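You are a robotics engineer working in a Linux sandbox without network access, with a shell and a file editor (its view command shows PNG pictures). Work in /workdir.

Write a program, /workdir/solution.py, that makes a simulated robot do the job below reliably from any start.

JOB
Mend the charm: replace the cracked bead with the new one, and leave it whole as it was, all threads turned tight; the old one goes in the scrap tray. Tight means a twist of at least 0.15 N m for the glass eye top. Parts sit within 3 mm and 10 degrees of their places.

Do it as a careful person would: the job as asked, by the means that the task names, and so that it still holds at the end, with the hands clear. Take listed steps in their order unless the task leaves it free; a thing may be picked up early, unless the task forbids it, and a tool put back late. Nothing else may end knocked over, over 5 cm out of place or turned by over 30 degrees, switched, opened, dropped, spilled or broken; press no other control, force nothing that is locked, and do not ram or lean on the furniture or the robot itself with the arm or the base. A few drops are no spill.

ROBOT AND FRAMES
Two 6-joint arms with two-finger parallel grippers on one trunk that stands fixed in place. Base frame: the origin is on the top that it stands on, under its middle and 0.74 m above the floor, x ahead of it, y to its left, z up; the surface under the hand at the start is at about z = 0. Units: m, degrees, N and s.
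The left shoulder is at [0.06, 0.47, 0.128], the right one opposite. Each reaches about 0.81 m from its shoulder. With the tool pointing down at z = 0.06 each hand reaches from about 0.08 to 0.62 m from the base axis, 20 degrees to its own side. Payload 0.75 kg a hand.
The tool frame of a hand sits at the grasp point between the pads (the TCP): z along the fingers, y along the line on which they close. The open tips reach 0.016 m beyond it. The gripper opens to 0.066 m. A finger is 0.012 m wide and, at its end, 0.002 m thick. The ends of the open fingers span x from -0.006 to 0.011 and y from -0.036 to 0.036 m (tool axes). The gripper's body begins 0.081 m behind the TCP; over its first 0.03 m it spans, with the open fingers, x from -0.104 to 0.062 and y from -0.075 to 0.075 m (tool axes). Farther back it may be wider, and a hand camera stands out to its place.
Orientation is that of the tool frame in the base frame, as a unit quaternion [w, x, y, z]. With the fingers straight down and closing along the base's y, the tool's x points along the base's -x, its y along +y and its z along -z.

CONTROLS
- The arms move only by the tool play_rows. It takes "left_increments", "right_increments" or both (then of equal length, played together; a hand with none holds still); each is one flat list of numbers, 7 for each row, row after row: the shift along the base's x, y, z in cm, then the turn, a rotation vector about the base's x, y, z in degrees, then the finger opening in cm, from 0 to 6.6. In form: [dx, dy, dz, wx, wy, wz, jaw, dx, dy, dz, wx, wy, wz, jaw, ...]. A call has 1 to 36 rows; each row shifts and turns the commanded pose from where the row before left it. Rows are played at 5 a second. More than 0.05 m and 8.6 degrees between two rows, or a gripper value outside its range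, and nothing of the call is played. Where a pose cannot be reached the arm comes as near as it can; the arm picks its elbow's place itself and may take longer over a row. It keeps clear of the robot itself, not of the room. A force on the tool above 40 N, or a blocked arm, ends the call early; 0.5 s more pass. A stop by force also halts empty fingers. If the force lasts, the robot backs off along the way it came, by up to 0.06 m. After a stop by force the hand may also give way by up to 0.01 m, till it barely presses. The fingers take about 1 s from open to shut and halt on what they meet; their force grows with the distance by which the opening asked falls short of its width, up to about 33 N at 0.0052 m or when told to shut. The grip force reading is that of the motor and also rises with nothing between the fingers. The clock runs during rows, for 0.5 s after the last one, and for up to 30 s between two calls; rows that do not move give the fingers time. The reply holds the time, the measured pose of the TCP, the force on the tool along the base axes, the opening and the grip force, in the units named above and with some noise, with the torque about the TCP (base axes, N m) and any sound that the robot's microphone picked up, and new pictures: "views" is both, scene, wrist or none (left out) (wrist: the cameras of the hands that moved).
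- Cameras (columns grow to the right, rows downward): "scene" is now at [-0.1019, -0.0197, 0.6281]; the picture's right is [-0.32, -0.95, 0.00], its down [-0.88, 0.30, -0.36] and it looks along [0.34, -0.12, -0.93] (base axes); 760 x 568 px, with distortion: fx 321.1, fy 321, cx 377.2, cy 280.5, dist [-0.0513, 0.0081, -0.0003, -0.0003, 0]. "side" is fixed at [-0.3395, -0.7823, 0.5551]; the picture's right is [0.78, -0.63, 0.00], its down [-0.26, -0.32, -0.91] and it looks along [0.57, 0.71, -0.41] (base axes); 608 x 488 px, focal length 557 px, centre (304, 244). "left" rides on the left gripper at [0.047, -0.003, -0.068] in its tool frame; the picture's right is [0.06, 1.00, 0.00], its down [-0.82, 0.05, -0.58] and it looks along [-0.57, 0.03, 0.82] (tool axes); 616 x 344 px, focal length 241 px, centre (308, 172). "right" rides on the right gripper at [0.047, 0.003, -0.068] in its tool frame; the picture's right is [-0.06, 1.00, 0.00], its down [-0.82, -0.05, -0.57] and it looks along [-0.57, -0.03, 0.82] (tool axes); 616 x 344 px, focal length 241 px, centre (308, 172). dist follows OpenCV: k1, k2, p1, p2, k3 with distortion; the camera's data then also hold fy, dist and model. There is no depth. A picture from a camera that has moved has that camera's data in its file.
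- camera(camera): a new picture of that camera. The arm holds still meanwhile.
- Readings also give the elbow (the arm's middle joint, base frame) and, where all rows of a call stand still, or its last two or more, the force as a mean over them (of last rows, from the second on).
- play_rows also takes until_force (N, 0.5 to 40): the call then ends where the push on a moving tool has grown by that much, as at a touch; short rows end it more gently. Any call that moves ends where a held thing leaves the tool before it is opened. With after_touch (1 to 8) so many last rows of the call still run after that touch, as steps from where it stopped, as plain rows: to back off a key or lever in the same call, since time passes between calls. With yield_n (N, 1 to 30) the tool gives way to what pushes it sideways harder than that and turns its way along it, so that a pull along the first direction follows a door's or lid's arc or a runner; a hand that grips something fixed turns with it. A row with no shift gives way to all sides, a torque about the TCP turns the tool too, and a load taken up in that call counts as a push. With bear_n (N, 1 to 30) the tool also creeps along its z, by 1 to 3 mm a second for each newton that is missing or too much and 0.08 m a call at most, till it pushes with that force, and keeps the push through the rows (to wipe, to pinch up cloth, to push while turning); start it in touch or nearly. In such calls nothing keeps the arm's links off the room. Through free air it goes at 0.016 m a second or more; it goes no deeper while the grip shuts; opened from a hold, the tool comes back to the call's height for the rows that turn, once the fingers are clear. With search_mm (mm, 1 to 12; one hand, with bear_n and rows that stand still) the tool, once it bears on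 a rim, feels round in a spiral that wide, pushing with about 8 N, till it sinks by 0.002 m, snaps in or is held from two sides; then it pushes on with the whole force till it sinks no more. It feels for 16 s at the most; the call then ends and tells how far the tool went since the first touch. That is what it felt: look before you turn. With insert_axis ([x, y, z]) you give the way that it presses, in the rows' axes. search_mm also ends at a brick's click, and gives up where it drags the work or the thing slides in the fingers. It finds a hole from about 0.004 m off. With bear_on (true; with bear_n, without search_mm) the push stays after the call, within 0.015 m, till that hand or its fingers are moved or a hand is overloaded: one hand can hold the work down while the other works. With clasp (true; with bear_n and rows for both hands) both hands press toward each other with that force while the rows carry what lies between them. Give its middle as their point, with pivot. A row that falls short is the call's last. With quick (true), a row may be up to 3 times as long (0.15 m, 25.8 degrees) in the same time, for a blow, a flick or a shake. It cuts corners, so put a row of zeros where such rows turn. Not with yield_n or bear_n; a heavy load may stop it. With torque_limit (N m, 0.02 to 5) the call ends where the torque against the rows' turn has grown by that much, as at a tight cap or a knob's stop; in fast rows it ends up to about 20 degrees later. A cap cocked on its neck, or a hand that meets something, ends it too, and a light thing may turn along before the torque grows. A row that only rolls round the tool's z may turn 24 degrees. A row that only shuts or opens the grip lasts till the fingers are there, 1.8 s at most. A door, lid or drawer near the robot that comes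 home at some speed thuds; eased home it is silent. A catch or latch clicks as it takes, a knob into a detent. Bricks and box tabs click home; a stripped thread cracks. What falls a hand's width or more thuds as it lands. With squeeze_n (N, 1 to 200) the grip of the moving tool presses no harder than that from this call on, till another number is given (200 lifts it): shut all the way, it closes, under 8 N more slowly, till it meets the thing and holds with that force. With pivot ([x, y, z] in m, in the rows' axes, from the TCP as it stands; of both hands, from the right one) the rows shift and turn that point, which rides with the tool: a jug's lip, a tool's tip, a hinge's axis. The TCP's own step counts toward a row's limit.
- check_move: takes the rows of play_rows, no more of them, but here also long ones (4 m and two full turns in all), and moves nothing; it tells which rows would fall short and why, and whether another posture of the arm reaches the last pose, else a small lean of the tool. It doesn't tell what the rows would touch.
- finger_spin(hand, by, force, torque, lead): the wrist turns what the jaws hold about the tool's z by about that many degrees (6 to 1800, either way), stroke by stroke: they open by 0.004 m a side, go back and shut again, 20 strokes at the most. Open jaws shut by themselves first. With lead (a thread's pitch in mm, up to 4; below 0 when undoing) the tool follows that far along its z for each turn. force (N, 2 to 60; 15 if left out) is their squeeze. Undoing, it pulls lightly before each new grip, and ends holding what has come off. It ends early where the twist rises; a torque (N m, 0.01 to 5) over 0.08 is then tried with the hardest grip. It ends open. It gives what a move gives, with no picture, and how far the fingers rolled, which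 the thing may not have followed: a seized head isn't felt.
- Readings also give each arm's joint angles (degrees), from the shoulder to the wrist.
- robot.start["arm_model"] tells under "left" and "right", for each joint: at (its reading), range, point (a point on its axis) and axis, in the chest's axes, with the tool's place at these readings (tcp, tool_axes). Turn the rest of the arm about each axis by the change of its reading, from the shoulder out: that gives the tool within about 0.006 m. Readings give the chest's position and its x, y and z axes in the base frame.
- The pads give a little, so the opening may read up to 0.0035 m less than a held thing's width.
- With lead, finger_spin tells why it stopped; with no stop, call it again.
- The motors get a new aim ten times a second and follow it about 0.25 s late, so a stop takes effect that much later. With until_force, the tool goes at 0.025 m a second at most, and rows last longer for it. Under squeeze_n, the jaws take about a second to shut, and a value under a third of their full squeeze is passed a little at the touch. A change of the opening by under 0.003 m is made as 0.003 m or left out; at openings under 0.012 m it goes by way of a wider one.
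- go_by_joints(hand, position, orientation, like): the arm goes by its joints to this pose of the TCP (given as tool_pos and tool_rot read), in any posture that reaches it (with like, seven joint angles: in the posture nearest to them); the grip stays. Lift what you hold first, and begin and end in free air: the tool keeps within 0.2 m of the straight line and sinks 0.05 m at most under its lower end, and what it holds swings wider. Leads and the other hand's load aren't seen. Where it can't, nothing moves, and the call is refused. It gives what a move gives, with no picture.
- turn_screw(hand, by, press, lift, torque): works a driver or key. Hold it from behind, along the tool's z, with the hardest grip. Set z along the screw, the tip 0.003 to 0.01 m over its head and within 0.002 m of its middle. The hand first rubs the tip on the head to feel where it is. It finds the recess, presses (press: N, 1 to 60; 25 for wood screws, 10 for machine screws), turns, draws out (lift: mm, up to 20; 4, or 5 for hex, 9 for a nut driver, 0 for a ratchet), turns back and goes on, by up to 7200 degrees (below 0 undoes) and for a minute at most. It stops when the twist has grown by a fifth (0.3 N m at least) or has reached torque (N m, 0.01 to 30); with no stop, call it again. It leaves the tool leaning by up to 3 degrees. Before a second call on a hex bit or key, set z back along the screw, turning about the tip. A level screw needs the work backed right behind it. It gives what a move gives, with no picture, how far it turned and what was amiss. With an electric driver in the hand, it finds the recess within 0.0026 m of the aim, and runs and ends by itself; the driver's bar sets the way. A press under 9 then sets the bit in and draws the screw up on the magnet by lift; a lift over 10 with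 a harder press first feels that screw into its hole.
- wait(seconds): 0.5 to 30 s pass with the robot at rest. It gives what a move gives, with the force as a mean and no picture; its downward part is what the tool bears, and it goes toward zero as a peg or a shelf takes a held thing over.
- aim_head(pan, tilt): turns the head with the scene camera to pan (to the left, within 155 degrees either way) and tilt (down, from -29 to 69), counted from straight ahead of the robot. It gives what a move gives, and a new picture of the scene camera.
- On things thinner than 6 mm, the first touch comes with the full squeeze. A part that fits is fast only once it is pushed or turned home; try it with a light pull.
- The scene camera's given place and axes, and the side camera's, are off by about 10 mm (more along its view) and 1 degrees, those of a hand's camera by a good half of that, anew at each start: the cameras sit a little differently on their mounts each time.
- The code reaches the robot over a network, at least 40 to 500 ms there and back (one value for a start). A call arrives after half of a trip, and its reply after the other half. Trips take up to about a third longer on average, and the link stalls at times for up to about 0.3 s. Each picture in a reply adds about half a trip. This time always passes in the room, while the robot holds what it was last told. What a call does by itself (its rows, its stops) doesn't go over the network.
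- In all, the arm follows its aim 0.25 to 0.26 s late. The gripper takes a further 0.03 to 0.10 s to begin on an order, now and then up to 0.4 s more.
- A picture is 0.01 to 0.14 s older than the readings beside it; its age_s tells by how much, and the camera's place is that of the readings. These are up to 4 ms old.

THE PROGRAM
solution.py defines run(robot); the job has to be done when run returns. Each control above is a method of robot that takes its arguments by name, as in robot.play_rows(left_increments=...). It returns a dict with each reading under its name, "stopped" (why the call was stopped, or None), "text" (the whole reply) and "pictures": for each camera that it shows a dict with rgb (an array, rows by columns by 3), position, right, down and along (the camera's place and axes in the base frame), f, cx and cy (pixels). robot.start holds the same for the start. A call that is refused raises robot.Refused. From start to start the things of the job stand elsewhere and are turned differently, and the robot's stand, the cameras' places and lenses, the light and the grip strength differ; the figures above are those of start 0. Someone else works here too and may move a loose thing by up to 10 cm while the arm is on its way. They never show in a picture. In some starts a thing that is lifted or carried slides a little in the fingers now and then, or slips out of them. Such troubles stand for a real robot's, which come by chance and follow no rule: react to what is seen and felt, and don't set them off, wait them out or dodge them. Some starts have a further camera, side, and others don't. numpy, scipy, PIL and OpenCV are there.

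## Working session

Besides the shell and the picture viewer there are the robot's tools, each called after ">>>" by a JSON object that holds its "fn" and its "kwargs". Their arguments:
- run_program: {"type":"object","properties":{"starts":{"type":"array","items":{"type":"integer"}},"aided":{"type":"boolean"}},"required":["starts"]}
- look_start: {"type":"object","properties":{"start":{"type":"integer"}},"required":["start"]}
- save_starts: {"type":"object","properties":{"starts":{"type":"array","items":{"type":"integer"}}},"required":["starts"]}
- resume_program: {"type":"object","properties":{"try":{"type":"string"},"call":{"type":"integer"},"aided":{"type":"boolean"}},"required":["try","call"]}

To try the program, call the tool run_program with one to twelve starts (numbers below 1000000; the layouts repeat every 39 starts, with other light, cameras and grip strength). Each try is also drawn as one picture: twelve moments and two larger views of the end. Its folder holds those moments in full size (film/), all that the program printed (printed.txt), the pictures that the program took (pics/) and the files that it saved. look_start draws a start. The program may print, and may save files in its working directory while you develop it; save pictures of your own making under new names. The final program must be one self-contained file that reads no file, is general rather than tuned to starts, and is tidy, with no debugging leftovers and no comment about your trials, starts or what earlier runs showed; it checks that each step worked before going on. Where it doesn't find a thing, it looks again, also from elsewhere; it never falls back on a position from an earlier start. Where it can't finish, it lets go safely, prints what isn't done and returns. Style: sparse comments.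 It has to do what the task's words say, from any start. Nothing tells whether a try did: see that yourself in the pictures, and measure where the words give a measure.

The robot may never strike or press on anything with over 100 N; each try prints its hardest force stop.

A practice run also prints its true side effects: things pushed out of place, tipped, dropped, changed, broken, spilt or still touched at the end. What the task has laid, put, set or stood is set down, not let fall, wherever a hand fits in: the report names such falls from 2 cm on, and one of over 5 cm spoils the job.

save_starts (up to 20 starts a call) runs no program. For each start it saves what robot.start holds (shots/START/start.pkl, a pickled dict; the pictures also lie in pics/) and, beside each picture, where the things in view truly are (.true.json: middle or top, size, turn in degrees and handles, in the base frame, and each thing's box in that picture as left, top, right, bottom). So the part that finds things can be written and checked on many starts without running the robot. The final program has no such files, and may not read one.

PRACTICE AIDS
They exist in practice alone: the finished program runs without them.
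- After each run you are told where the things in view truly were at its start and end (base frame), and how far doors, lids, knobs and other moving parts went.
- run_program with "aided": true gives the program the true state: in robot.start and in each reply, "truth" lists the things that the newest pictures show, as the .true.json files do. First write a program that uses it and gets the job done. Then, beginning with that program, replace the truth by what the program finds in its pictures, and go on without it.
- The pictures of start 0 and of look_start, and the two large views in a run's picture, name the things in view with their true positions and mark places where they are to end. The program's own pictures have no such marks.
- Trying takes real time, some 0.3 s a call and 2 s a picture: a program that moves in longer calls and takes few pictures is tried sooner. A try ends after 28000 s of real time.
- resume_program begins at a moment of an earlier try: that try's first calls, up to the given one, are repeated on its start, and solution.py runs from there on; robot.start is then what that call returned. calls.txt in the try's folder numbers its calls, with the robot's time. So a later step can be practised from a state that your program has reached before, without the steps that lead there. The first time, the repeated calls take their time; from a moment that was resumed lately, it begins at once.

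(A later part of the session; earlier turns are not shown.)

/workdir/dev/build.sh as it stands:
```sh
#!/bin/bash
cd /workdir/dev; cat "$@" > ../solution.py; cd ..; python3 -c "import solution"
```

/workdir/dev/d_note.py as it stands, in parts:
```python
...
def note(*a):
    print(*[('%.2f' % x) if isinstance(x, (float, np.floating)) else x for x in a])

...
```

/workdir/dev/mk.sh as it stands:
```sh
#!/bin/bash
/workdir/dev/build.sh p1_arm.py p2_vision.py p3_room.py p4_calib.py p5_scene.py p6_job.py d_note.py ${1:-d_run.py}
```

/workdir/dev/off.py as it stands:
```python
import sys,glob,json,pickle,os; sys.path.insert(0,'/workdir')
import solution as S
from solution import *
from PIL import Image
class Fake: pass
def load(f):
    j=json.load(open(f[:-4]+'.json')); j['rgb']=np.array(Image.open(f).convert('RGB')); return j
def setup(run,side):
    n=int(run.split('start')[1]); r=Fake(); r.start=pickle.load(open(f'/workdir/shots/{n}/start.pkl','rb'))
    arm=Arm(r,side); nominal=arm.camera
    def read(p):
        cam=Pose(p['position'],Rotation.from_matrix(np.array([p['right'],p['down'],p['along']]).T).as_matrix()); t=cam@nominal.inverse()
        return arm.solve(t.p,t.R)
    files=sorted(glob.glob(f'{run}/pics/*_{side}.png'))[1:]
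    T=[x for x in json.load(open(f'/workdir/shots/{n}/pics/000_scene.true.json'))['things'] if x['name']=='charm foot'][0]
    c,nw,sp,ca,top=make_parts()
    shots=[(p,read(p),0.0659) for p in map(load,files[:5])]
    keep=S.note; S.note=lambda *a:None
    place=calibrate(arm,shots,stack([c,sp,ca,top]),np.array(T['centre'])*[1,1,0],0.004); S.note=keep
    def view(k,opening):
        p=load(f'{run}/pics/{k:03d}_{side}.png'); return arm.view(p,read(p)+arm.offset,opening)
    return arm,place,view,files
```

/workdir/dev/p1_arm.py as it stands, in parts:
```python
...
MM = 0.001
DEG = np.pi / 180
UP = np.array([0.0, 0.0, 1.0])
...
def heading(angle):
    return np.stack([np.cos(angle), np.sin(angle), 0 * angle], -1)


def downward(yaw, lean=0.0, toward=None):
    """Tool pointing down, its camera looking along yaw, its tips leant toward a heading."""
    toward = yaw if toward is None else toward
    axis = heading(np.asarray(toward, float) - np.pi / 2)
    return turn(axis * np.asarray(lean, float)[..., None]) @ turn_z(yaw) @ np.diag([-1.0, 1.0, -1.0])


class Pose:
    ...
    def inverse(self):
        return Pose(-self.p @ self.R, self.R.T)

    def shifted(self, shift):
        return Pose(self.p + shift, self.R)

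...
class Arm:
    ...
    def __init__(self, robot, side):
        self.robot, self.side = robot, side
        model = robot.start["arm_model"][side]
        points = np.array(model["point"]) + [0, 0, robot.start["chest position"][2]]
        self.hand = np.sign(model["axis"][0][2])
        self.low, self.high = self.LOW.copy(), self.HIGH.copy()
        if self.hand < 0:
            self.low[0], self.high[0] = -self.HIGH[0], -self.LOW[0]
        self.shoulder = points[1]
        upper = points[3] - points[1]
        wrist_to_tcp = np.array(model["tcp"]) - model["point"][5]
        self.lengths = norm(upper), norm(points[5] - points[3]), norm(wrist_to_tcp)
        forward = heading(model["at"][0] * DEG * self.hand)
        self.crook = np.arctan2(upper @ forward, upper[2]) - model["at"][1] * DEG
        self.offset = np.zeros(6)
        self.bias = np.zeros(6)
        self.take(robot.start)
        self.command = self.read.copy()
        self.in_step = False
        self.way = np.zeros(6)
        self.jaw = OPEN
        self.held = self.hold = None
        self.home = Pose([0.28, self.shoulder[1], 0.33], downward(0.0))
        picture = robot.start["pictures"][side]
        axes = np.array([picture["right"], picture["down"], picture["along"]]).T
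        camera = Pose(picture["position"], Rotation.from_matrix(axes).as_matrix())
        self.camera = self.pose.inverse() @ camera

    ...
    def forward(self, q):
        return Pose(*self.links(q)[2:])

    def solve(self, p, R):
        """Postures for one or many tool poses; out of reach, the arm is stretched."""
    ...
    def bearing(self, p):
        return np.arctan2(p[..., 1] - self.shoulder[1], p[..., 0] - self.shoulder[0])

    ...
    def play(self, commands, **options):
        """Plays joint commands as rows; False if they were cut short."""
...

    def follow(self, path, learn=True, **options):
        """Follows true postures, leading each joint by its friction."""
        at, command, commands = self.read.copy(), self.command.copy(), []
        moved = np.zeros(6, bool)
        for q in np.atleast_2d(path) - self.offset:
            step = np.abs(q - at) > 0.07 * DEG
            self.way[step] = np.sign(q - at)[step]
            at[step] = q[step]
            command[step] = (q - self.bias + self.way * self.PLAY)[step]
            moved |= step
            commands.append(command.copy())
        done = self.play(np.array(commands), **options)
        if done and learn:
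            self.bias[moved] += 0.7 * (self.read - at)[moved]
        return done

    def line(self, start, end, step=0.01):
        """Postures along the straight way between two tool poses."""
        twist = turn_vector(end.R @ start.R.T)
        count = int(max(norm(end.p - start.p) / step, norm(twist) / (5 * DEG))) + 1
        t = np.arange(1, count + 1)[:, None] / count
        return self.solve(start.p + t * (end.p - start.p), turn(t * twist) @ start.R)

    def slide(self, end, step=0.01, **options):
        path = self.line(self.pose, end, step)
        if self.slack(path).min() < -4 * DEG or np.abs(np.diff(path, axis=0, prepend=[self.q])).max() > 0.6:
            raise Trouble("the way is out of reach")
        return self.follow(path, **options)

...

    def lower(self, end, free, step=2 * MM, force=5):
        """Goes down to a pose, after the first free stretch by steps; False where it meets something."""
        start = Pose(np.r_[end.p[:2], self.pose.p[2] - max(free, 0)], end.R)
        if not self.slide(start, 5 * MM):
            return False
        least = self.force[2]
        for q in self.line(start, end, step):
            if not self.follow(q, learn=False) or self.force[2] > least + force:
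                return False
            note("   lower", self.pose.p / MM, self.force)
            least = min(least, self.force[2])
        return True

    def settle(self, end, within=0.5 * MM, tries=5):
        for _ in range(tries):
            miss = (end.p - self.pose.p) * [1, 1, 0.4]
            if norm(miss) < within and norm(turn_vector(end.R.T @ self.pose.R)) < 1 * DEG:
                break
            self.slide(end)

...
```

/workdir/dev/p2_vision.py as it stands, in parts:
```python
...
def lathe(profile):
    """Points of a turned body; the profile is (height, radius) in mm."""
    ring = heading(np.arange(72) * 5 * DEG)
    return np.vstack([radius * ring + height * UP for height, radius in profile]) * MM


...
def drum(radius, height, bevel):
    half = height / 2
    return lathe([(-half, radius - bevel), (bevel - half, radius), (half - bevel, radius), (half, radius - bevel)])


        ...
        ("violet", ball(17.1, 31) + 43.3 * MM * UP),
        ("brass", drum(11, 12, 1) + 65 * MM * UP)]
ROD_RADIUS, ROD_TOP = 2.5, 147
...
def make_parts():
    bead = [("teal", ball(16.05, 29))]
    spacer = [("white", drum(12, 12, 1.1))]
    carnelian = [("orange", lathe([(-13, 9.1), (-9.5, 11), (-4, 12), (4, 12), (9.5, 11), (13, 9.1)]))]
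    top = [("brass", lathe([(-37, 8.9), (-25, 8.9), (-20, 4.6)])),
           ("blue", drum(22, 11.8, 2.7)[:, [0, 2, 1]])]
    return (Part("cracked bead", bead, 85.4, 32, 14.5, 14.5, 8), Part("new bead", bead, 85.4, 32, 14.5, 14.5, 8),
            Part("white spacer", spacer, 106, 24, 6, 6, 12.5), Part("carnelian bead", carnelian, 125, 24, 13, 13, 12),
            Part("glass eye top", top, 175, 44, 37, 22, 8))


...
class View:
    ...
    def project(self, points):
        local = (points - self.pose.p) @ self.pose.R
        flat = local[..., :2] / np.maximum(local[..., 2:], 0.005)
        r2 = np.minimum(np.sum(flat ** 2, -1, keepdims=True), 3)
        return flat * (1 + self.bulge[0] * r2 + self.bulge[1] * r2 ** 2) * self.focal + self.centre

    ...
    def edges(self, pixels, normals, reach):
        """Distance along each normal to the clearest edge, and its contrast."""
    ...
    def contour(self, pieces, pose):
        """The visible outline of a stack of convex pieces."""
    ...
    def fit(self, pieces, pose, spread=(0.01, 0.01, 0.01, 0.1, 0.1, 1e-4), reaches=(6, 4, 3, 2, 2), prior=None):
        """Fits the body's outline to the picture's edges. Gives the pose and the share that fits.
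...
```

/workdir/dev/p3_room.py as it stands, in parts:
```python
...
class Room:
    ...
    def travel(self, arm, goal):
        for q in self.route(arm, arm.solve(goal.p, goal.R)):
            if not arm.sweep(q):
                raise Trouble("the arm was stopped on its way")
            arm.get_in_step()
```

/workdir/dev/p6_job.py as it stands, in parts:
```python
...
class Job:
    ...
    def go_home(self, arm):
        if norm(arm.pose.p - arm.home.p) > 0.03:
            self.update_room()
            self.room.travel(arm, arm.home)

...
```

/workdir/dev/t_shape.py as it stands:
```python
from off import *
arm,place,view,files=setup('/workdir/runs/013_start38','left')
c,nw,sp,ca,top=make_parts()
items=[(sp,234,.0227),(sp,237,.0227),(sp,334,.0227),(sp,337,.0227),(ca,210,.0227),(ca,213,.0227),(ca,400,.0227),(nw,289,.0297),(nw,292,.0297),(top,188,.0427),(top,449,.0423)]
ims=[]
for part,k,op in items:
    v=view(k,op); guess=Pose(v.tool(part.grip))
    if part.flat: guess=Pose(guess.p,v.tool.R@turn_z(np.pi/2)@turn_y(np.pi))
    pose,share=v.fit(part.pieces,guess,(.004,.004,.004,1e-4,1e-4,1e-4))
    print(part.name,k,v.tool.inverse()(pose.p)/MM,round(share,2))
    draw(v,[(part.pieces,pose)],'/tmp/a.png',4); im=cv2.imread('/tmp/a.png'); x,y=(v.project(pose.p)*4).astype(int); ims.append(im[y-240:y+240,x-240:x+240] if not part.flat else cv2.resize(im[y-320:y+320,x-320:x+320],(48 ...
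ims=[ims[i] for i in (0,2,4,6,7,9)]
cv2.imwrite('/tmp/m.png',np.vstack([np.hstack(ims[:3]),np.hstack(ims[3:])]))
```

View /tmp/m.png

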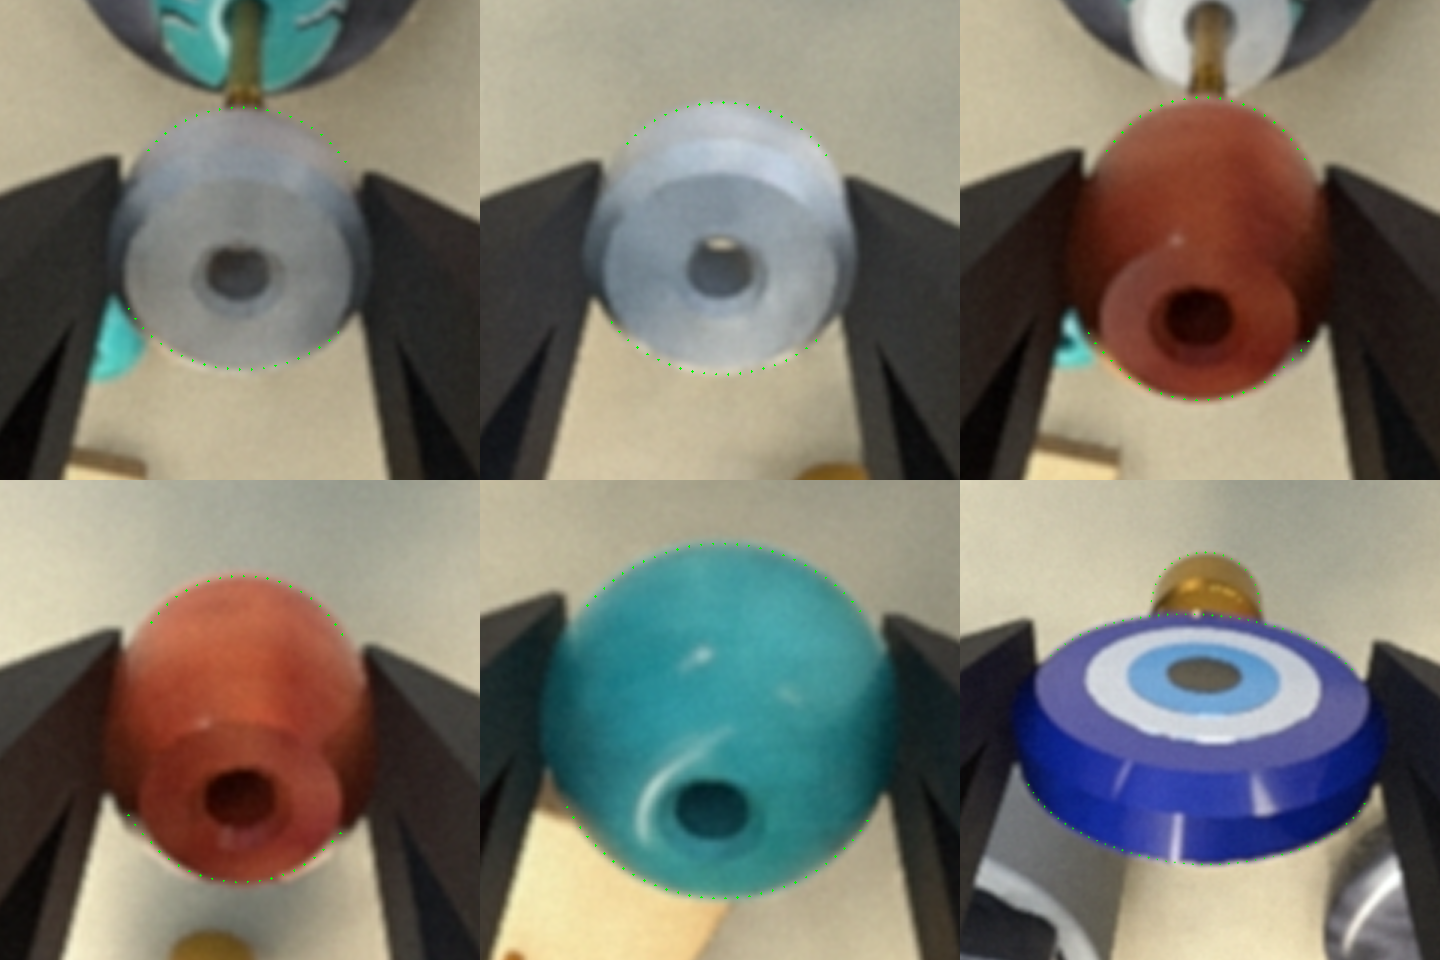

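```bash
cd /workdir/dev && ls ../runs/013_start5/pics | grep right.png | tr '\n' ' ' | cut -c250-; cat > t_shape2.py <<'E'
from off import *
from scipy.optimize import minimize
arm,place,view,files=setup('/workdir/runs/013_start38','left')
c,nw,sp,ca,top=make_parts()
def prof_sp(x): return [("white",lathe([(-6,x[0]),(-x[1],12),(x[1],12),(6,x[0])]))]
def prof_ca(x): return [("orange",lathe([(-13,x[0]),(-10,x[1]),(-6.5,x[2]),(-3,x[3]),(0,12),(3,x[3]),(6.5,x[2]),(10,x[1]),(13,x[0])]))]
def cost(pieces,items,show=False):
    tot=0
    for v,g in items:
        pose,share=v.fit(pieces,g,(.004,.004,.004,1e-4,1e-4,1e-4),reaches=(5,3,2))
        spots,n=v.contour(pieces,pose); m,cn=v.edges(v.project(spots),n,2)
        w=np.clip(cn/25,0,1); e=np.sum(w*np.log1p((m/.4)**2))/w.sum(); tot+=e
        if show: print('  ',v.tool.inverse()(pose.p)/MM,round(share,2),round(e,2))
    return tot
def items(part,L):
    out=[]
    for k,op in L:
        v=view(k,op); out.append((v,v.fit(part.pieces,Pose(v.tool(part.grip)),(.004,.004,.004,1e-4,1e-4,1e-4))[0]))
    return out
I=items(sp,[(330,.042),(230,.042),(234,.0227),(237,.0227),(334,.0227),(337,.0227)])
for r in (9,9.5,10,10.5):
    print(r,[round(cost(prof_sp([r,h]),I),2) for h in (1.5,2,2.5,3,3.5,4,4.5)])
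J=items(ca,[(395,.042),(203,.042),(210,.0227),(213,.0227),(400,.0227)])
def ell(r,p):
    f=lambda z: 12-(12-r)*(z/13)**p
    return [r,f(10),f(6.5),f(3)]
for r in (7,7.5,8,8.5):
    print(r,[round(cost(prof_ca(ell(r,p)),J),2) for p in (1.6,2,2.4,2.8,3.2,4)])
pickle.dump(None,open('/tmp/x','wb'))
E
python3 t_shape2.py
```

```text
ng 137_right.png 148_right.png 156_right.png 165_right.png 173_right.png 178_right.png 188_right.png 192_right.png 195_right.png 201_right.png 204_right.png 216_right.png 221_right.png 223_right.png 229_right.png 232_right.png 244_right.png 248_right.png 250_right.png 257_right.png 262_right.png 272_right.png 304_right.png 306_right.png 309_right.png 311_right.png 317_right.png 320_right.png 322_right.png 324_right.png 343_right.png 347_right.png 349_right.png 351_right.png 357_right.png 360_right.png 362_right.png 364_right.png 366_right.png 368_right.png 370_right.png 391_right.png 394_right.png 396_right.png 399_right.png 404_right.png 
9 [np.float64(6.43), np.float64(5.67), np.float64(5.04), np.float64(4.23), np.float64(3.97), np.float64(4.05), np.float64(5.0)]
9.5 [np.float64(7.17), np.float64(6.15), np.float64(4.99), np.float64(4.23), np.float64(3.97), np.float64(4.05), np.float64(5.0)]
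10 [np.float64(6.3), np.float64(5.65), np.float64(5.39), np.float64(4.36), np.float64(3.97), np.float64(4.05), np.float64(5.0)]
10.5 [np.float64(5.61), np.float64(5.16), np.float64(4.74), np.float64(4.66), np.float64(4.56), np.float64(3.95), np.float64(5.0)]
7 [np.float64(4.6), np.float64(4.38), np.float64(4.42), np.float64(4.09), np.float64(3.9), np.float64(3.8)]
7.5 [np.float64(4.58), np.float64(3.69), np.float64(3.74), np.float64(3.97), np.float64(3.79), np.float64(3.9)]
8 [np.float64(4.02), np.float64(3.41), np.float64(3.15), np.float64(3.26), np.float64(3.7), np.float64(3.9)]
8.5 [np.float64(4.15), np.float64(3.55), np.float64(2.91), np.float64(2.83), np.float64(3.05), np.float64(3.93)]
```

```bash
cd /workdir/dev && python3 - <<'E'
s=open('p2_vision.py').read()
s=s.replace('drum(12, 12, 1.1)','drum(12, 12, 2.4)').replace('drum(11, 12, 1)','drum(11, 12, 2.2)')
s=s.replace('''[("orange", lathe([(-13, 9.1), (-9.5, 11), (-4, 12), (4, 12), (9.5, 11), (13, 9.1)]))]''','''[("orange", lathe([(z, 12 - 3.7 * abs(z / 13) ** 2.5) for z in np.linspace(-13, 13, 9)]))]''')
open('p2_vision.py','w').write(s)
E
./mk.sh; python3 t_shape.py; grep -v '^no pickle' ../runs/013_start5/printed.txt | cut -c1-170 | grep -v '^  charm 0\|^  top\|turned True\|held' | sed -n '12,140p'
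```

```text
white spacer 234 [ 2.6  0.3 12.2] 0.7
white spacer 237 [ 2.2 -0.2 12.7] 0.65
white spacer 334 [ 3.7 -0.  11.8] 0.75
white spacer 337 [ 3.9 -0.1 11.3] 0.65
carnelian bead 210 [ 2.7 -0.  10.7] 0.84
carnelian bead 213 [ 2.6 -0.1 10.7] 0.91
carnelian bead 400 [3.4 0.  9.7] 0.93
new bead 289 [0.6 0.1 8.2] 1.0
new bead 292 [0.8 0.  7.9] 0.91
glass eye top 188 [-0.1  0.   8.8] 0.99
glass eye top 449 [2.  0.1 6.1] 0.93
charm [ 0.2 -0.   0. ] 0.86
== call 19 clock 41.7 [('new ', 'table')]
joints [ 0.4  0.8 -1.3 -1.5 -1.3  1.6] [161.8  -5.2   0. ] 3.13
joints [ 0.4  0.7 -1.2 -1.5 -1.4  1.5] [161.7  -4.8   0. ] 2.71
== call 29 clock 65.7 [('new ', 'table')]
lift -0.44 [np.float64(0.9222222222222223), np.float64(0.912568306010929)] [-1.5 -3.8 -2.9] TRUE rel [  0.   -1.  183.5] tilt 2.0 yaw 87 | foot z 0.5 tilt 0.0 yaw -87
== call 143 clock 259.2 [('new ', 'table'), ('glas', 'hand')]
park glass eye top right [ 0.2 -0.2  0. ] 0.06
   lower [ 194.8 -179.6   48.6] [0.  0.  0.8]
   lower [ 194.5 -178.8   48.5] [0.3 0.4 1.4]
set down glass eye top False [-0.3  1.   1.2] [-1.5 -0.7  6.7]
  see glass eye top 0 [ 195.9 -178.9   36.1] 3.33 0.68 0.36
== call 155 clock 279.2 [('new ', 'table'), ('glas', 'table')]
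grasp carnelian bead right 0.00 0.00
grip carnelian bead 22.40 [ 0.4 -0.6  1. ]
== call 167 clock 299.7 [('new ', 'table'), ('carn', 'hand'), ('glas', 'table')]
park carnelian bead right [ 0.3 -0.1  0. ] 0.11
   lower [ 285.9 -147.1   30.3] [-1.1 -2.4  0.3]
   lower [ 286.5 -147.3   30.2] [-1.3 -1.4  0.3]
   lower [ 286.8 -146.9   29.1] [-1.5 -2.3  0.2]
   lower [ 286.7 -147.2   27.4] [0.2 0.4 3. ]
set down carnelian bead False [ 0.2 -0.1 -1.5] [-1.7 -2.   4.7]
  see carnelian bead 0 [ 285.4 -150.1   10.2] 0.44 1.00 0.90
== call 181 clock 320.3 [('new ', 'table'), ('carn', 'table'), ('glas', 'table')]
grasp white spacer right 0.00 0.00
grip white spacer 22.40 [-0.9 -2.4 -0.7]
== call 192 clock 340.4 [('new ', 'table'), ('whit', 'hand'), ('carn', 'table'), ('glas', 'table')]
park white spacer right [ 0.3 -0.2  0. ] 0.09
   lower [ 271.3 -240.3   22.9] [-0.5 -1.2  0.5]
   lower [ 271.4 -238.9   22.5] [-0.7 -0.9  0.8]
   lower [ 270.9 -239.6   20.3] [1.1 1.3 1.1]
   lower [ 270.  -240.1   19.4] [-3.8 -1.9  4.5]
set down white spacer False [-0.3  0.3 -2.6] [-2.5 -2.3  5.3]
  see white spacer 0 [ 272.4 -239.1    0.6] 0.56 0.46 0.85
  see white spacer 25 [ 272.6 -239.1    0.3] 0.55 0.48 0.85
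  see white spacer 12 [ 269.2 -240.1    6.7] 0.21 0.90 0.78
== call 206 clock 361.2 [('new ', 'table'), ('whit', 'table'), ('carn', 'table'), ('glas', 'table')]
grasp cracked bead right 0.00 0.00
grip cracked bead 29.80 [-1.2 -3.3 -0.7]
== call 218 clock 385.7 [('crac', 'hand'), ('new ', 'table'), ('whit', 'table'), ('carn', 'table'), ('glas', 'table')]
park cracked bead right [0.2 0.1 0. ] 0.58
   lower [225.2 104.1  24.5] [-0.2 -1.8  1. ]
   lower [225.5 104.9  24.5] [-1.1 -0.6 -0.4]
set down cracked bead False [0.6 0.7 0.7] [1.7 4.8 7.6]
  see cracked bead 0 [226.9 107.3  14. ] 11.22 0.79 0.83
== call 232 clock 406.9 [('crac', 'table'), ('new ', 'table'), ('whit', 'table'), ('carn', 'table'), ('glas', 'table')]
  see cracked bead 0 [225.6 107.9  12. ] 11.22 0.83 0.82
grasp cracked bead left 0.34 1.25
  see cracked bead 0 [225.4 107.3  14.3] 11.22 0.87 0.82
  see cracked bead 0 [225.3 107.4  14.2] 11.22 0.56 0.80
  see cracked bead 25 [225.3 107.4  14.2] 11.22 0.56 0.80
  see cracked bead 12 [224.9 106.9  14.7] 90.00 0.79 0.79
grip cracked bead 29.80 [-1.5  2.8  6. ]
== call 249 clock 443.1 [('crac', 'hand'), ('new ', 'table'), ('whit', 'table'), ('carn', 'table'), ('glas', 'table')]
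tray [0.1 0.2 0. ] 120.00 0.57
   lower [146.7 182.1  22.1] [ 0.  -0.2  1. ]
   lower [146.9 182.5  21.6] [-0.1 -0.8  0. ]
set down cracked bead False [ 0.2 -0.1  0.9] [ 0.4 -0.1  5.6]
== call 258 clock 462.8 [('crac', 'tray'), ('new ', 'table'), ('whit', 'table'), ('carn', 'table'), ('glas', 'table')]
find new bead [array([ 0.2, -0.1,  0. ])]
  see new bead 0 [196.9 -99.9  10.8] 0.00 1.00 0.91
  see new bead 0 [196.2 -99.8  14.1] 0.00 0.90 0.89
bore 0 0 (array([-0.,  0.,  1.]), np.float64(2.6003466482149578))
grasp new bead right 0.92 10.00
  see new bead 0 [ 195.9 -100.1   13.6] 0.00 0.98 0.92
  see new bead 0 [195.3 -99.7  15.9] 0.00 0.94 0.91
grip new bead 30.20 [ 0.2 -0.2  0. ]
== call 274 clock 495.9 [('crac', 'tray'), ('new ', 'hand'), ('whit', 'table'), ('carn', 'table'), ('glas', 'table')]
  miss [-0.3 -1.   3.2] TRUE rel [  1.    1.  163.5] tilt 1.0 yaw -77 | foot z 0.5 tilt 0.0 yaw -87
  miss [-0.1 -0.4  0.1] TRUE rel [  1.    0.  166.5] tilt 2.0 yaw -77 | foot z 0.5 tilt 0.0 yaw -87
   lower [159.9  -5.9 174.5] [0.5 0.9 1.5]
   lower [160.3  -5.8 171.3] [0.4 2.  1.4]
   lower [160.6  -5.3 170.5] [0.5 0.9 1.8]
   lower [161.   -6.1 168.5] [0.9 5.4 1.1]
   lower [160.7  -5.8 166.3] [0.8 6.3 1.1]
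   lower [160.2  -5.7 166.3] [ 0.6  4.2 -0.3]
   lower [160.6  -5.7  98.3] [ 0.1 -2.3 -0.2]
   lower [160.6  -5.7  98.3] [-0.8  2.5  0.3]
   lower [160.4  -6.1  97.8] [0.1 1.4 1.6]
   lower [160.8  -5.7  96.7] [-0.6  0.3  1.2]
set down new bead False [-0.1  0.  -0.8] [-0.2  2.9  5.9]
on rod {'foot': 0.768534779548645, 'teal': 0.8861788511276245, 'violet': 0.36213991045951843} TRUE rel [ 1.   0.  85.5] tilt 0.0 yaw -78 | foot z 0.5 tilt 0.0 yaw -87
== call 299 clock 534.9 [('crac', 'tray'), ('whit', 'table'), ('carn', 'table'), ('glas', 'table')]
  see white spacer 0 [ 269.5 -240.5    5.5] 0.41 0.63 0.82
grasp white spacer right 0.08 0.41
  see white spacer 0 [ 270.1 -239.8    4.1] 0.69 0.51 0.82
  see white spacer 25 [ 270.1 -239.8    4. ] 0.69 0.51 0.82
  see white spacer 12 [ 269.4 -240.2    5.9] 0.32 0.70 0.80
  see white spacer 0 [ 269.  -239.8    6.3] 0.33 0.75 0.61
grip white spacer 22.20 [1.3 1.6 0.5]
== call 312 clock 556.4 [('crac', 'tray'), ('whit', 'hand'), ('carn', 'table'), ('glas', 'table')]
  miss [-1.4 -1.3  0.5] TRUE rel [  2.   -1.  161.5] tilt 1.0 yaw -85 | foot z 0.5 tilt 0.0 yaw -87
  miss [-0.2 -1.2  0.6] TRUE rel [  0.   -1.  161.5] tilt 1.0 yaw -85 | foot z 0.5 tilt 0.0 yaw -87
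  miss [ 0.4  1.  -1.7] TRUE rel [  0.   -3.  162.5] tilt 2.0 yaw -85 | foot z 0.5 tilt 0.0 yaw -87
  miss [-1.1 -0.8  0.3] TRUE rel [  1.   -1.  160.5] tilt 2.0 yaw -85 | foot z 0.5 tilt 0.0 yaw -87
  miss [-0.7 -0.1 -0.1] TRUE rel [  1.   -2.  160.5] tilt 2.0 yaw -85 | foot z 0.5 tilt 0.0 yaw -87
   lower [160.2  -6.2 170. ] [0.6 1.9 1.3]
   lower [158.8  -6.  169.6] [-0.8 -1.9 -0.3]
   lower [158.4  -8.3 167.5] [0.3 1.6 3.4]
   lower [158.5  -7.2 167.1] [-0.2 -0.1  1.8]
   lower [158.8  -6.2 166.4] [0.4 1.2 2.3]
   lower [159.6  -5.4 164.6] [0.8 1.2 1.8]
   lower [159.6  -7.8 125.4] [0.1 0.5 0.8]
   lower [159.8  -6.6 124.6] [0.  1.  1.8]
   lower [159.7  -5.7 123.6] [0.4 3.5 2.1]
   lower [159.9  -5.7 123.2] [1.6 2.9 2.3]
   lower [159.8  -6.3 121.6] [0.6 2.6 1.4]
   lower [159.7  -5.8 121. ] [-0.6  1.9  3.2]
set down white spacer False [-0.3  1.2 -2.5] [ 0.8  1.6 10.7]
on rod {'foot': 0.7594252824783325, 'teal': 0.7872340679168701, 'violet': 0.653094470500946, 'white': 0.8245179653167725} TRUE rel [  0.    0.  105.5] tilt 0.0 yaw -85 | 
== call 345 clock 598.8 [('crac', 'tray'), ('carn', 'table'), ('glas', 'table')]
  see carnelian bead 0 [ 285.9 -150.4    9. ] 0.63 1.00 0.86
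grasp carnelian bead right 0.05 0.63
  see carnelian bead 0 [ 285.7 -149.8    9.3] 0.50 0.94 0.90
  see carnelian bead 0 [ 284.8 -150.8   12.9] 1.92 0.89 0.88
grip carnelian bead 22.40 [2.2 3.1 0.5]
TROUBLE the carnelian bead has slipped out of the fingers at call 357
END checked False troubles 1 clock 617.8 calls 357
```

```bash
cd /workdir/dev && python3 - <<'E'
s=open('p2_vision.py').read()
s=s.replace("12 - 3.7 * abs(z / 13) ** 2.5","12 - 3.5 * abs(z / 13) ** 2.6")
open('p2_vision.py','w').write(s)
s=open('p1_arm.py').read()
s=s.replace('''    def follow(self, path, learn=True, **options):
        """Follows true postures, leading each joint by its friction."""
        at, command, commands = self.read.copy(), self.command.copy(), []
''','''    def follow(self, path, onward=False, **options):
        """Follows true postures, leading each joint by its friction; onward, it continues the last path."""
        at, command, commands = self.aim if onward else self.read.copy(), self.command.copy(), []
''')
s=s.replace('''        done = self.play(np.array(commands), **options)
        if done and learn:''','''        self.aim = at
        done = self.play(np.array(commands), **options)
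        if done and not onward:''')
s=s.replace("        self.command = self.read.copy()\n        self.in_step","        self.command, self.aim = self.read.copy(), self.read.copy()\n        self.in_step")
a=s.index("    def lower("); b=s.index("    def settle(")
s=s[:a]+'''    def arrive(self, end):
        """Comes to a pose with each joint running as it does on the way down, so that friction acts alike."""
        q, below = self.solve(np.array([end.p, end.p - 0.01 * UP]), end.R)
        before = q - np.where(below < q - 1e-4, -0.5, 0.5) * DEG
        self.follow([before, before, (before + q) / 2, q])

    def lower(self, end, free, step=2 * MM, force=5):
        """Goes on down to a pose, by steps after the first free stretch; False where it meets something."""
        last = self.forward(self.aim + self.offset)
        start = Pose(np.r_[end.p[:2], last.p[2] - max(free, 0)], end.R)
        if free > 0 and not self.follow(self.line(last, start, 5 * MM), onward=True):
            return False
        least = self.force[2]
        for q in self.line(start, end, step):
            if not self.follow(q, onward=True) or self.force[2] > least + force:
                return False
            note("   lower", (self.pose.p - self.forward(q).p) / MM, self.force)
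            least = min(least, self.force[2])
        return True

'''+s[b:]
open('p1_arm.py','w').write(s)
E
cat > e6.py <<'E'

def run(robot):
    job = Job(robot); job.start()
    rng = np.random.default_rng(0)
    for arm, d in zip(job.arms, (0.5, 0.42)):
        b = arm.bearing(np.array([0.1, 0, 0])); u, v = heading(b), heading(b + np.pi / 2); B = np.array([u, v, UP])
        p = arm.shoulder * [1, 1, 0] + d * u + 0.31 * UP
        R = downward(b)
        job.room.travel(arm, Pose(p + 0.02 * UP, R))
        for rep in range(2):
            out = []
            for k in range(6):
                g = Pose(p + rng.normal(0, 1, 3) * MM, R)
                arm.arrive(g); out.append(B @ (arm.pose.p - g.p) / MM)
            print(arm.side, 'arrive', *out)
            last = g; out = []
            for q in arm.line(g, g.shifted(-0.014 * UP), 2 * MM):
                arm.follow(q, onward=True); out.append(B @ (arm.pose.p - arm.forward(q).p) / MM)
            print('  steps', *out)
            g = g.shifted(-0.014 * UP); path = arm.line(g, g.shifted(-0.04 * UP), 5 * MM)
            arm.follow(path, onward=True); g = g.shifted(-0.04 * UP); out = [B @ (arm.pose.p - g.p) / MM]
            for q in arm.line(g, g.shifted(-0.008 * UP), 1.5 * MM):
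                arm.follow(q, onward=True); out.append(B @ (arm.pose.p - arm.forward(q).p) / MM)
            print('  long', *out)
            arm.slide(Pose(p + 0.02 * UP, R))
        job.go_home(arm)
E
./mk.sh e6.py
```

```text
(no output)
```

>>> {"fn": "run_program", "kwargs": {"starts": [5,38,9]}}

```text
start 5: the program crashed; ended at 23 s after 13 calls; force stops 0; side effects: none; picture: runs/014_start5/film.png
truly, at the start (base frame, m): charm foot middle [0.154, -0.002, 0.074], turned -90.0 degrees; amethyst bead middle [0.154, -0.002, 0.044], turned -90.0 degrees; brass spacer middle [0.154, -0.002, 0.065], turned -90.0 degrees; new bead middle [0.19, -0.098, 0.015], turned 134.0 degrees; white spacer middle [0.154, -0.002, 0.106], turned -90.0 degrees; carnelian bead middle [0.154, -0.002, 0.125], turned -90.0 degrees; glass eye top middle [0.154, -0.002, 0.167], turned -90.0 degrees; cracked bead middle [0.154, -0.002, 0.085], turned -90.0 degrees; scrap tray top [0.132, 0.188, 0.004], turned -63.0 degrees; scrap tray middle [0.132, 0.188, 0.013], turned -63.0 degrees; sealed bead pot middle [0.5, -0.54, 0.039], turned -90.0 degrees; sealed bead pot middle [0.52, -0.45, 0.039], turned -90.0 degrees; leaflet middle [0.431, -0.108, 0.133], turned -78.0 degrees; sealed bead pot middle [0.51, 0.45, 0.039], turned -90.0 degrees
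truly, at the end (base frame, m): charm foot middle [0.154, -0.002, 0.074], turned -90.0 degrees; amethyst bead middle [0.154, -0.002, 0.044], turned -90.0 degrees; brass spacer middle [0.154, -0.002, 0.065], turned -90.0 degrees; new bead middle [0.19, -0.098, 0.015], turned 134.0 degrees; white spacer middle [0.154, -0.002, 0.106], turned -90.0 degrees; carnelian bead middle [0.154, -0.002, 0.125], turned -90.0 degrees; glass eye top middle [0.154, -0.002, 0.167], turned -90.0 degrees; cracked bead middle [0.154, -0.002, 0.085], turned -90.0 degrees; scrap tray top [0.132, 0.188, 0.004], turned -63.0 degrees; scrap tray middle [0.132, 0.188, 0.013], turned -63.0 degrees; bead peg board middle [0.048, -0.171, 0.011], turned -79.0 degrees; sealed bead pot middle [0.5, -0.54, 0.039], turned -90.0 degrees; sealed bead pot middle [0.52, -0.45, 0.039], turned -90.0 degrees; leaflet middle [0.431, -0.108, 0.133], turned -78.0 degrees
Traceback (most recent call last):
  File "solution.py", line 1587, in run
    arm.arrive(g); out.append(B @ (arm.pose.p - g.p) / MM)
    ~~~~~~~~~~^^^
  File "solution.py", line 250, in arrive
    self.follow([before, before, (before + q) / 2, q])
    ~~~~~~~~~~~^^^^^^^^^^^^^^^^^^^^^^^^^^^^^^^^^^^^^^^
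  File "solution.py", line 221, in follow
    done = self.play(np.array(commands), **options)
  File "solution.py", line 190, in play
    self.take(self.robot.play_rows(**self.rows(part), **options))
              ~~~~~~~~~~~~~~~~~~~~^^^^^^^^^^^^^^^^^^^^^^^^^^^^^^
Refused: row 1 steps farther than a row can; nothing moved

start 38: the program crashed; ended at 11 s after 7 calls; force stops 0; side effects: none; picture: runs/014_start38/film.png
truly, at the start (base frame, m): charm foot middle [0.153, 0.013, 0.074], turned -91.0 degrees; amethyst bead middle [0.153, 0.013, 0.044], turned -91.0 degrees; brass spacer middle [0.153, 0.013, 0.065], turned -91.0 degrees; new bead middle [0.138, -0.098, 0.015], turned -121.0 degrees; white spacer middle [0.153, 0.013, 0.106], turned -91.0 degrees; carnelian bead middle [0.153, 0.013, 0.125], turned -91.0 degrees; glass eye top middle [0.153, 0.013, 0.167], turned -91.0 degrees; cracked bead middle [0.153, 0.013, 0.085], turned -91.0 degrees; scrap tray top [0.169, 0.181, 0.004], turned -88.0 degrees; leaflet middle [0.384, -0.073, 0.133], turned -96.0 degrees; scrap tray middle [0.169, 0.181, 0.013], turned -88.0 degrees; bead peg board middle [0.1, -0.251, 0.011], turned -92.0 degrees; sealed bead pot middle [0.51, 0.45, 0.039], turned -90.0 degrees
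truly, at the end (base frame, m): charm foot middle [0.153, 0.013, 0.074], turned -91.0 degrees; amethyst bead middle [0.153, 0.013, 0.044], turned -91.0 degrees; brass spacer middle [0.153, 0.013, 0.065], turned -91.0 degrees; new bead middle [0.138, -0.098, 0.015], turned -121.0 degrees; white spacer middle [0.153, 0.013, 0.106], turned -91.0 degrees; carnelian bead middle [0.153, 0.013, 0.125], turned -91.0 degrees; glass eye top middle [0.153, 0.013, 0.167], turned -91.0 degrees; cracked bead middle [0.153, 0.013, 0.085], turned -91.0 degrees; scrap tray top [0.169, 0.181, 0.004], turned -88.0 degrees; leaflet middle [0.384, -0.073, 0.133], turned -96.0 degrees; scrap tray middle [0.169, 0.181, 0.013], turned -88.0 degrees; bead peg board middle [0.1, -0.251, 0.011], turned -92.0 degrees
Traceback (most recent call last):
  File "solution.py", line 1582, in run
    job.room.travel(arm, Pose(p + 0.02 * UP, R))
    ~~~~~~~~~~~~~~~^^^^^^^^^^^^^^^^^^^^^^^^^^^^^
  File "solution.py", line 725, in travel
    raise Trouble("the arm was stopped on its way")
<run_path>.Trouble: the arm was stopped on its way

start 9: the program crashed; ended at 21 s after 12 calls; force stops 0; side effects: none; picture: runs/014_start9/film.png
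truly, at the start (base frame, m): charm foot middle [0.117, 0.007, 0.074], turned -83.0 degrees; amethyst bead middle [0.117, 0.007, 0.044], turned -83.0 degrees; brass spacer middle [0.117, 0.007, 0.065], turned -83.0 degrees; new bead middle [0.261, -0.112, 0.015], turned 46.0 degrees; white spacer middle [0.117, 0.007, 0.106], turned -83.0 degrees; carnelian bead middle [0.117, 0.007, 0.125], turned -83.0 degrees; glass eye top middle [0.117, 0.007, 0.167], turned -83.0 degrees; cracked bead middle [0.117, 0.007, 0.085], turned -83.0 degrees; scrap tray top [0.133, 0.165, 0.004], turned -110.0 degrees; leaflet middle [0.439, -0.144, 0.133], turned -97.0 degrees; scrap tray middle [0.133, 0.165, 0.013], turned -110.0 degrees; bead peg board middle [0.066, -0.207, 0.011], turned -125.0 degrees; sealed bead pot middle [0.51, 0.45, 0.039], turned -90.0 degrees
truly, at the end (base frame, m): charm foot middle [0.117, 0.007, 0.074], turned -83.0 degrees; amethyst bead middle [0.117, 0.007, 0.044], turned -83.0 degrees; brass spacer middle [0.117, 0.007, 0.065], turned -83.0 degrees; new bead middle [0.261, -0.112, 0.015], turned 46.0 degrees; white spacer middle [0.117, 0.007, 0.106], turned -83.0 degrees; carnelian bead middle [0.117, 0.007, 0.125], turned -83.0 degrees; glass eye top middle [0.117, 0.007, 0.167], turned -83.0 degrees; cracked bead middle [0.117, 0.007, 0.085], turned -83.0 degrees; scrap tray top [0.133, 0.165, 0.004], turned -110.0 degrees; scrap tray middle [0.133, 0.165, 0.013], turned -110.0 degrees; bead peg board middle [0.066, -0.207, 0.011], turned -125.0 degrees; sealed bead pot middle [0.5, -0.54, 0.039], turned -90.0 degrees; sealed bead pot middle [0.52, -0.45, 0.039], turned -90.0 degrees; leaflet middle [0.439, -0.144, 0.133], turned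 -97.0 degrees
Traceback (most recent call last):
  File "solution.py", line 1587, in run
    arm.arrive(g); out.append(B @ (arm.pose.p - g.p) / MM)
    ~~~~~~~~~~^^^
  File "solution.py", line 250, in arrive
    self.follow([before, before, (before + q) / 2, q])
    ~~~~~~~~~~~^^^^^^^^^^^^^^^^^^^^^^^^^^^^^^^^^^^^^^^
  File "solution.py", line 221, in follow
    done = self.play(np.array(commands), **options)
  File "solution.py", line 190, in play
    self.take(self.robot.play_rows(**self.rows(part), **options))
              ~~~~~~~~~~~~~~~~~~~~^^^^^^^^^^^^^^^^^^^^^^^^^^^^^^
Refused: row 1 steps farther than a row can; nothing moved
```

```bash
cd /workdir/dev && sed -i 's/(0.5, 0.42))/(0.41, 0.38))/; s/+ 0.31 \* UP/+ 0.285 * UP/; s/np.array(\[0.1, 0, 0\])/np.array([0.17, 0, 0])/' e6.py && ./mk.sh e6.py
```

```text
(no output)
```

>>> {"fn": "run_program", "kwargs": {"starts": [5,38], "aided": true}}

```text
start 5: the program ran to its end; ended at 147 s after 98 calls; force stops 0; side effects: none; picture: runs/015_start5/film.png
truly, at the start (base frame, m): charm foot middle [0.154, -0.002, 0.074], turned -90.0 degrees; amethyst bead middle [0.154, -0.002, 0.044], turned -90.0 degrees; brass spacer middle [0.154, -0.002, 0.065], turned -90.0 degrees; new bead middle [0.19, -0.098, 0.015], turned 134.0 degrees; white spacer middle [0.154, -0.002, 0.106], turned -90.0 degrees; carnelian bead middle [0.154, -0.002, 0.125], turned -90.0 degrees; glass eye top middle [0.154, -0.002, 0.167], turned -90.0 degrees; cracked bead middle [0.154, -0.002, 0.085], turned -90.0 degrees; scrap tray top [0.132, 0.188, 0.004], turned -63.0 degrees; scrap tray middle [0.132, 0.188, 0.013], turned -63.0 degrees; sealed bead pot middle [0.5, -0.54, 0.039], turned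 -90.0 degrees; sealed bead pot middle [0.52, -0.45, 0.039], turned -90.0 degrees; leaflet middle [0.431, -0.108, 0.133], turned -78.0 degrees; sealed bead pot middle [0.51, 0.45, 0.039], turned -90.0 degrees
truly, at the end (base frame, m): charm foot middle [0.154, -0.002, 0.074], turned -90.0 degrees; amethyst bead middle [0.154, -0.002, 0.044], turned -90.0 degrees; brass spacer middle [0.154, -0.002, 0.065], turned -90.0 degrees; new bead middle [0.19, -0.098, 0.015], turned 134.0 degrees; white spacer middle [0.154, -0.002, 0.106], turned -90.0 degrees; carnelian bead middle [0.154, -0.002, 0.125], turned -90.0 degrees; glass eye top middle [0.154, -0.002, 0.167], turned -90.0 degrees; cracked bead middle [0.154, -0.002, 0.085], turned -90.0 degrees; scrap tray top [0.132, 0.188, 0.004], turned -63.0 degrees; sealed bead pot middle [0.5, -0.54, 0.039], turned -90.0 degrees; sealed bead pot middle [0.51, 0.45, 0.039], turned -90.0 degrees; sealed bead pot middle [0.52, -0.45, 0.039], turned -90.0 degrees
left arrive [ 0.6  2.4 -0.3] [ 0.2 -0.1 -1. ] [ 0.1 -0.2 -0.1] [0.2 0.9 0.2] [-0.  -0.   0.1] [-0.3  0.6 -0.6]
  steps [-0.5  0.9  1.5] [0.2 0.9 1.2] [0.3 0.7 0.6] [0.9 0.8 1.6] [0.2 0.8 1.1] [0.3 0.7 1.1] [0.6 0.7 1.8] [0.4 0.7 1.5]
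  long [0.4 0.8 1.6] [-0.3  0.9  1.2] [0.1 0.7 1.6] [0.2 0.8 1.7] [0.3 0.7 2.2] [0.5 0.6 1.8] [0.8 0.5 2.7]
left arrive [ 0.8 -0.7  1.6] [ 0.2 -0.4  0.5] [0.2 0.  0.1] [ 0.4  0.3 -0.4] [-0.4  0.2 -0.4] [-0.1 -0.6  0.7]
  steps [-0.4 -0.5 -0.3] [-0.4 -0.3 -0.1] [-0.6 -0.   0.1] [-0.2 -0.2  0.1] [-0.5  0.9  0.1] [-0.4  0.6 -0.3] [-0.8  0.7  0.1] [-1.2  0.5  0.1]
  long [-0.5  0.6  0.5] [-0.7  0.7  0.5] [-0.6  0.7  1.7] [-0.3  0.5  1.3] [-0.2  0.6  2.4] [-0.2  0.5  1.4] [0.  0.5 1.1]
right arrive [0.1 0.4 0.2] [ 0.4  1.2 -0. ] [-0.4 -0.3  0.5] [ 0.3 -0.8 -0.1] [ 0.6 -0.2 -0.2] [-0.2 -0.1 -0.1]
  steps [-0.   0.9  1. ] [-0.   1.   0.4] [-0.1  1.   0.2] [-0.1  0.9  0. ] [-0.3  0.9  0.1] [-0.2  1.   0.1] [-0.6  1.  -0. ] [-0.5  1.6  1.2]
  long [-0.6  1.6  0.9] [-0.2  1.6  1.5] [-0.4  1.6  1.5] [-0.4  1.6  0.7] [-0.2  1.7  0.9] [0.1 1.7 1.6] [0.  1.6 1.2]
right arrive [ 0.3 -0.   1.8] [-0.  -0.4  0.6] [ 0.2  0.1 -0. ] [-0.6 -0.   0.8] [ 0.5  0.3 -0.6] [ 0.3 -0.6  0.2]
  steps [ 0.2 -0.1  0.5] [-0.1  0.2  0.3] [-0.2  0.2  0.5] [-0.4  0.1  0.3] [-0.3  0.2 -0. ] [-0.3  0.   0.1] [-0.2  0.1 -0.9] [0.1 0.1 0.3]
  long [-0.2  0.7  0.8] [-0.8  0.4  0.3] [-0.2  0.5  1.1] [-0.7  0.5  0.8] [-0.5  0.7  1. ] [-0.4  0.5  1.1] [-0.7  0.6 -0.3]

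start 38: the program ran to its end; ended at 121 s after 99 calls; force stops 0; side effects: none; picture: runs/015_start38/film.png
truly, at the start (base frame, m): charm foot middle [0.153, 0.013, 0.074], turned -91.0 degrees; amethyst bead middle [0.153, 0.013, 0.044], turned -91.0 degrees; brass spacer middle [0.153, 0.013, 0.065], turned -91.0 degrees; new bead middle [0.138, -0.098, 0.015], turned -121.0 degrees; white spacer middle [0.153, 0.013, 0.106], turned -91.0 degrees; carnelian bead middle [0.153, 0.013, 0.125], turned -91.0 degrees; glass eye top middle [0.153, 0.013, 0.167], turned -91.0 degrees; cracked bead middle [0.153, 0.013, 0.085], turned -91.0 degrees; scrap tray top [0.169, 0.181, 0.004], turned -88.0 degrees; leaflet middle [0.384, -0.073, 0.133], turned -96.0 degrees; scrap tray middle [0.169, 0.181, 0.013], turned -88.0 degrees; bead peg board middle [0.1, -0.251, 0.011], turned -92.0 degrees; sealed bead pot middle [0.51, 0.45, 0.039], turned -90.0 degrees
truly, at the end (base frame, m): charm foot middle [0.153, 0.013, 0.074], turned -91.0 degrees; amethyst bead middle [0.153, 0.013, 0.044], turned -91.0 degrees; brass spacer middle [0.153, 0.013, 0.065], turned -91.0 degrees; new bead middle [0.138, -0.098, 0.015], turned -121.0 degrees; white spacer middle [0.153, 0.013, 0.106], turned -91.0 degrees; carnelian bead middle [0.153, 0.013, 0.125], turned -91.0 degrees; glass eye top middle [0.153, 0.013, 0.167], turned -91.0 degrees; cracked bead middle [0.153, 0.013, 0.085], turned -91.0 degrees; scrap tray top [0.169, 0.181, 0.004], turned -88.0 degrees; sealed bead pot middle [0.5, -0.54, 0.039], turned -90.0 degrees; sealed bead pot middle [0.51, 0.45, 0.039], turned -90.0 degrees; sealed bead pot middle [0.52, -0.45, 0.039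], turned -90.0 degrees; bead peg board middle [0.1, -0.251, 0.011], turned -92.0 degrees
left arrive [-0.3 -0.5  0.1] [-0.6 -0.1 -0.2] [-0.2  2.4 -0.5] [-0.3 -0.5 -0.5] [ 0.  -0.6  1.3] [-0.3  0.8  0.4]
  steps [ 0.2  1.  -0.4] [0.3 1.1 0.1] [-0.2  1.   0.4] [0.3 1.  1. ] [0.8 1.  1.1] [1.1 1.2 1.3] [1.2 1.1 1.3] [1.6 1.2 1.1]
  long [0.4 1.2 1.1] [-0.1  1.2  0.8] [-0.3  1.2  1.4] [-0.7  1.2  0.1] [-0.6  1.3  0.3] [-0.3  1.3  1. ] [-0.8  1.2  0.9]
left arrive [ 2.3 -0.5  0.8] [-0.4  0.7 -0.6] [-0.9 -1.2 -1.6] [ 1.2 -0.6 -0.2] [-0.9  0.8  1.3] [-0.6  0.8  0.4]
  steps [ 0.2  0.9 -0.4] [ 0.2  0.9 -0.3] [0.6 1.  1. ] [1.2 0.9 0.7] [0.8 0.9 0.3] [1.1 0.9 0.5] [ 0.8  0.9 -0.1] [0.4 0.9 0.1]
  long [-0.4  1.   0.3] [-0.9  1.1  1.2] [-0.4  0.9  1.5] [-0.4  1.2  1.4] [-0.3  1.1  2.7] [0.1 1.  2.3] [0.2 0.9 2.6]
right arrive [ 7.8 -2.8  5.3] [ 3.4 -1.7  2.8] [ 0.2  0.3 -0.4] [-0.7 -0.4 -0.6] [0.1 1.1 1.5] [ 0.3 -0.4  0.4]
  steps [ 1.  -0.4  0.7] [ 0.9 -0.4 -0.3] [ 0.8 -0.3 -0.8] [ 0.4 -0.5 -0.6] [ 0.4 -0.5 -0.9] [ 0.3 -0.1 -0.3] [0.8 0.3 0.3] [0.7 0.2 1.6]
  long [-0.3  1.2  1. ] [0.1 1.2 2.3] [0.5 1.1 1.8] [0.3 1.3 1.4] [0.6 1.3 1.9] [-0.1  1.3  0.9] [-0.3  1.2  0.7]
right arrive [ 1.3  0.1 -1. ] [1.  0.5 2.1] [-0.2 -0.9 -0.5] [ 0.4  0.4 -0.4] [-0.6  0.   0.3] [-0.3  1.1  1.6]
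  steps [0.1 1.4 1.6] [0.1 1.4 3.3] [-0.7  1.5  1.5] [-0.6  1.4  1.2] [-0.4  1.4  0.1] [-0.   1.5  1.6] [0.5 1.5 2.2] [0.  1.4 1. ]
  long [0.3 1.4 0.1] [0.6 1.4 0. ] [ 0.3  0.5 -0.4] [ 0.2  0.9 -0.1] [0.5 0.8 1. ] [0.9 0.8 1.5] [0.2 0.8 0.7]
```

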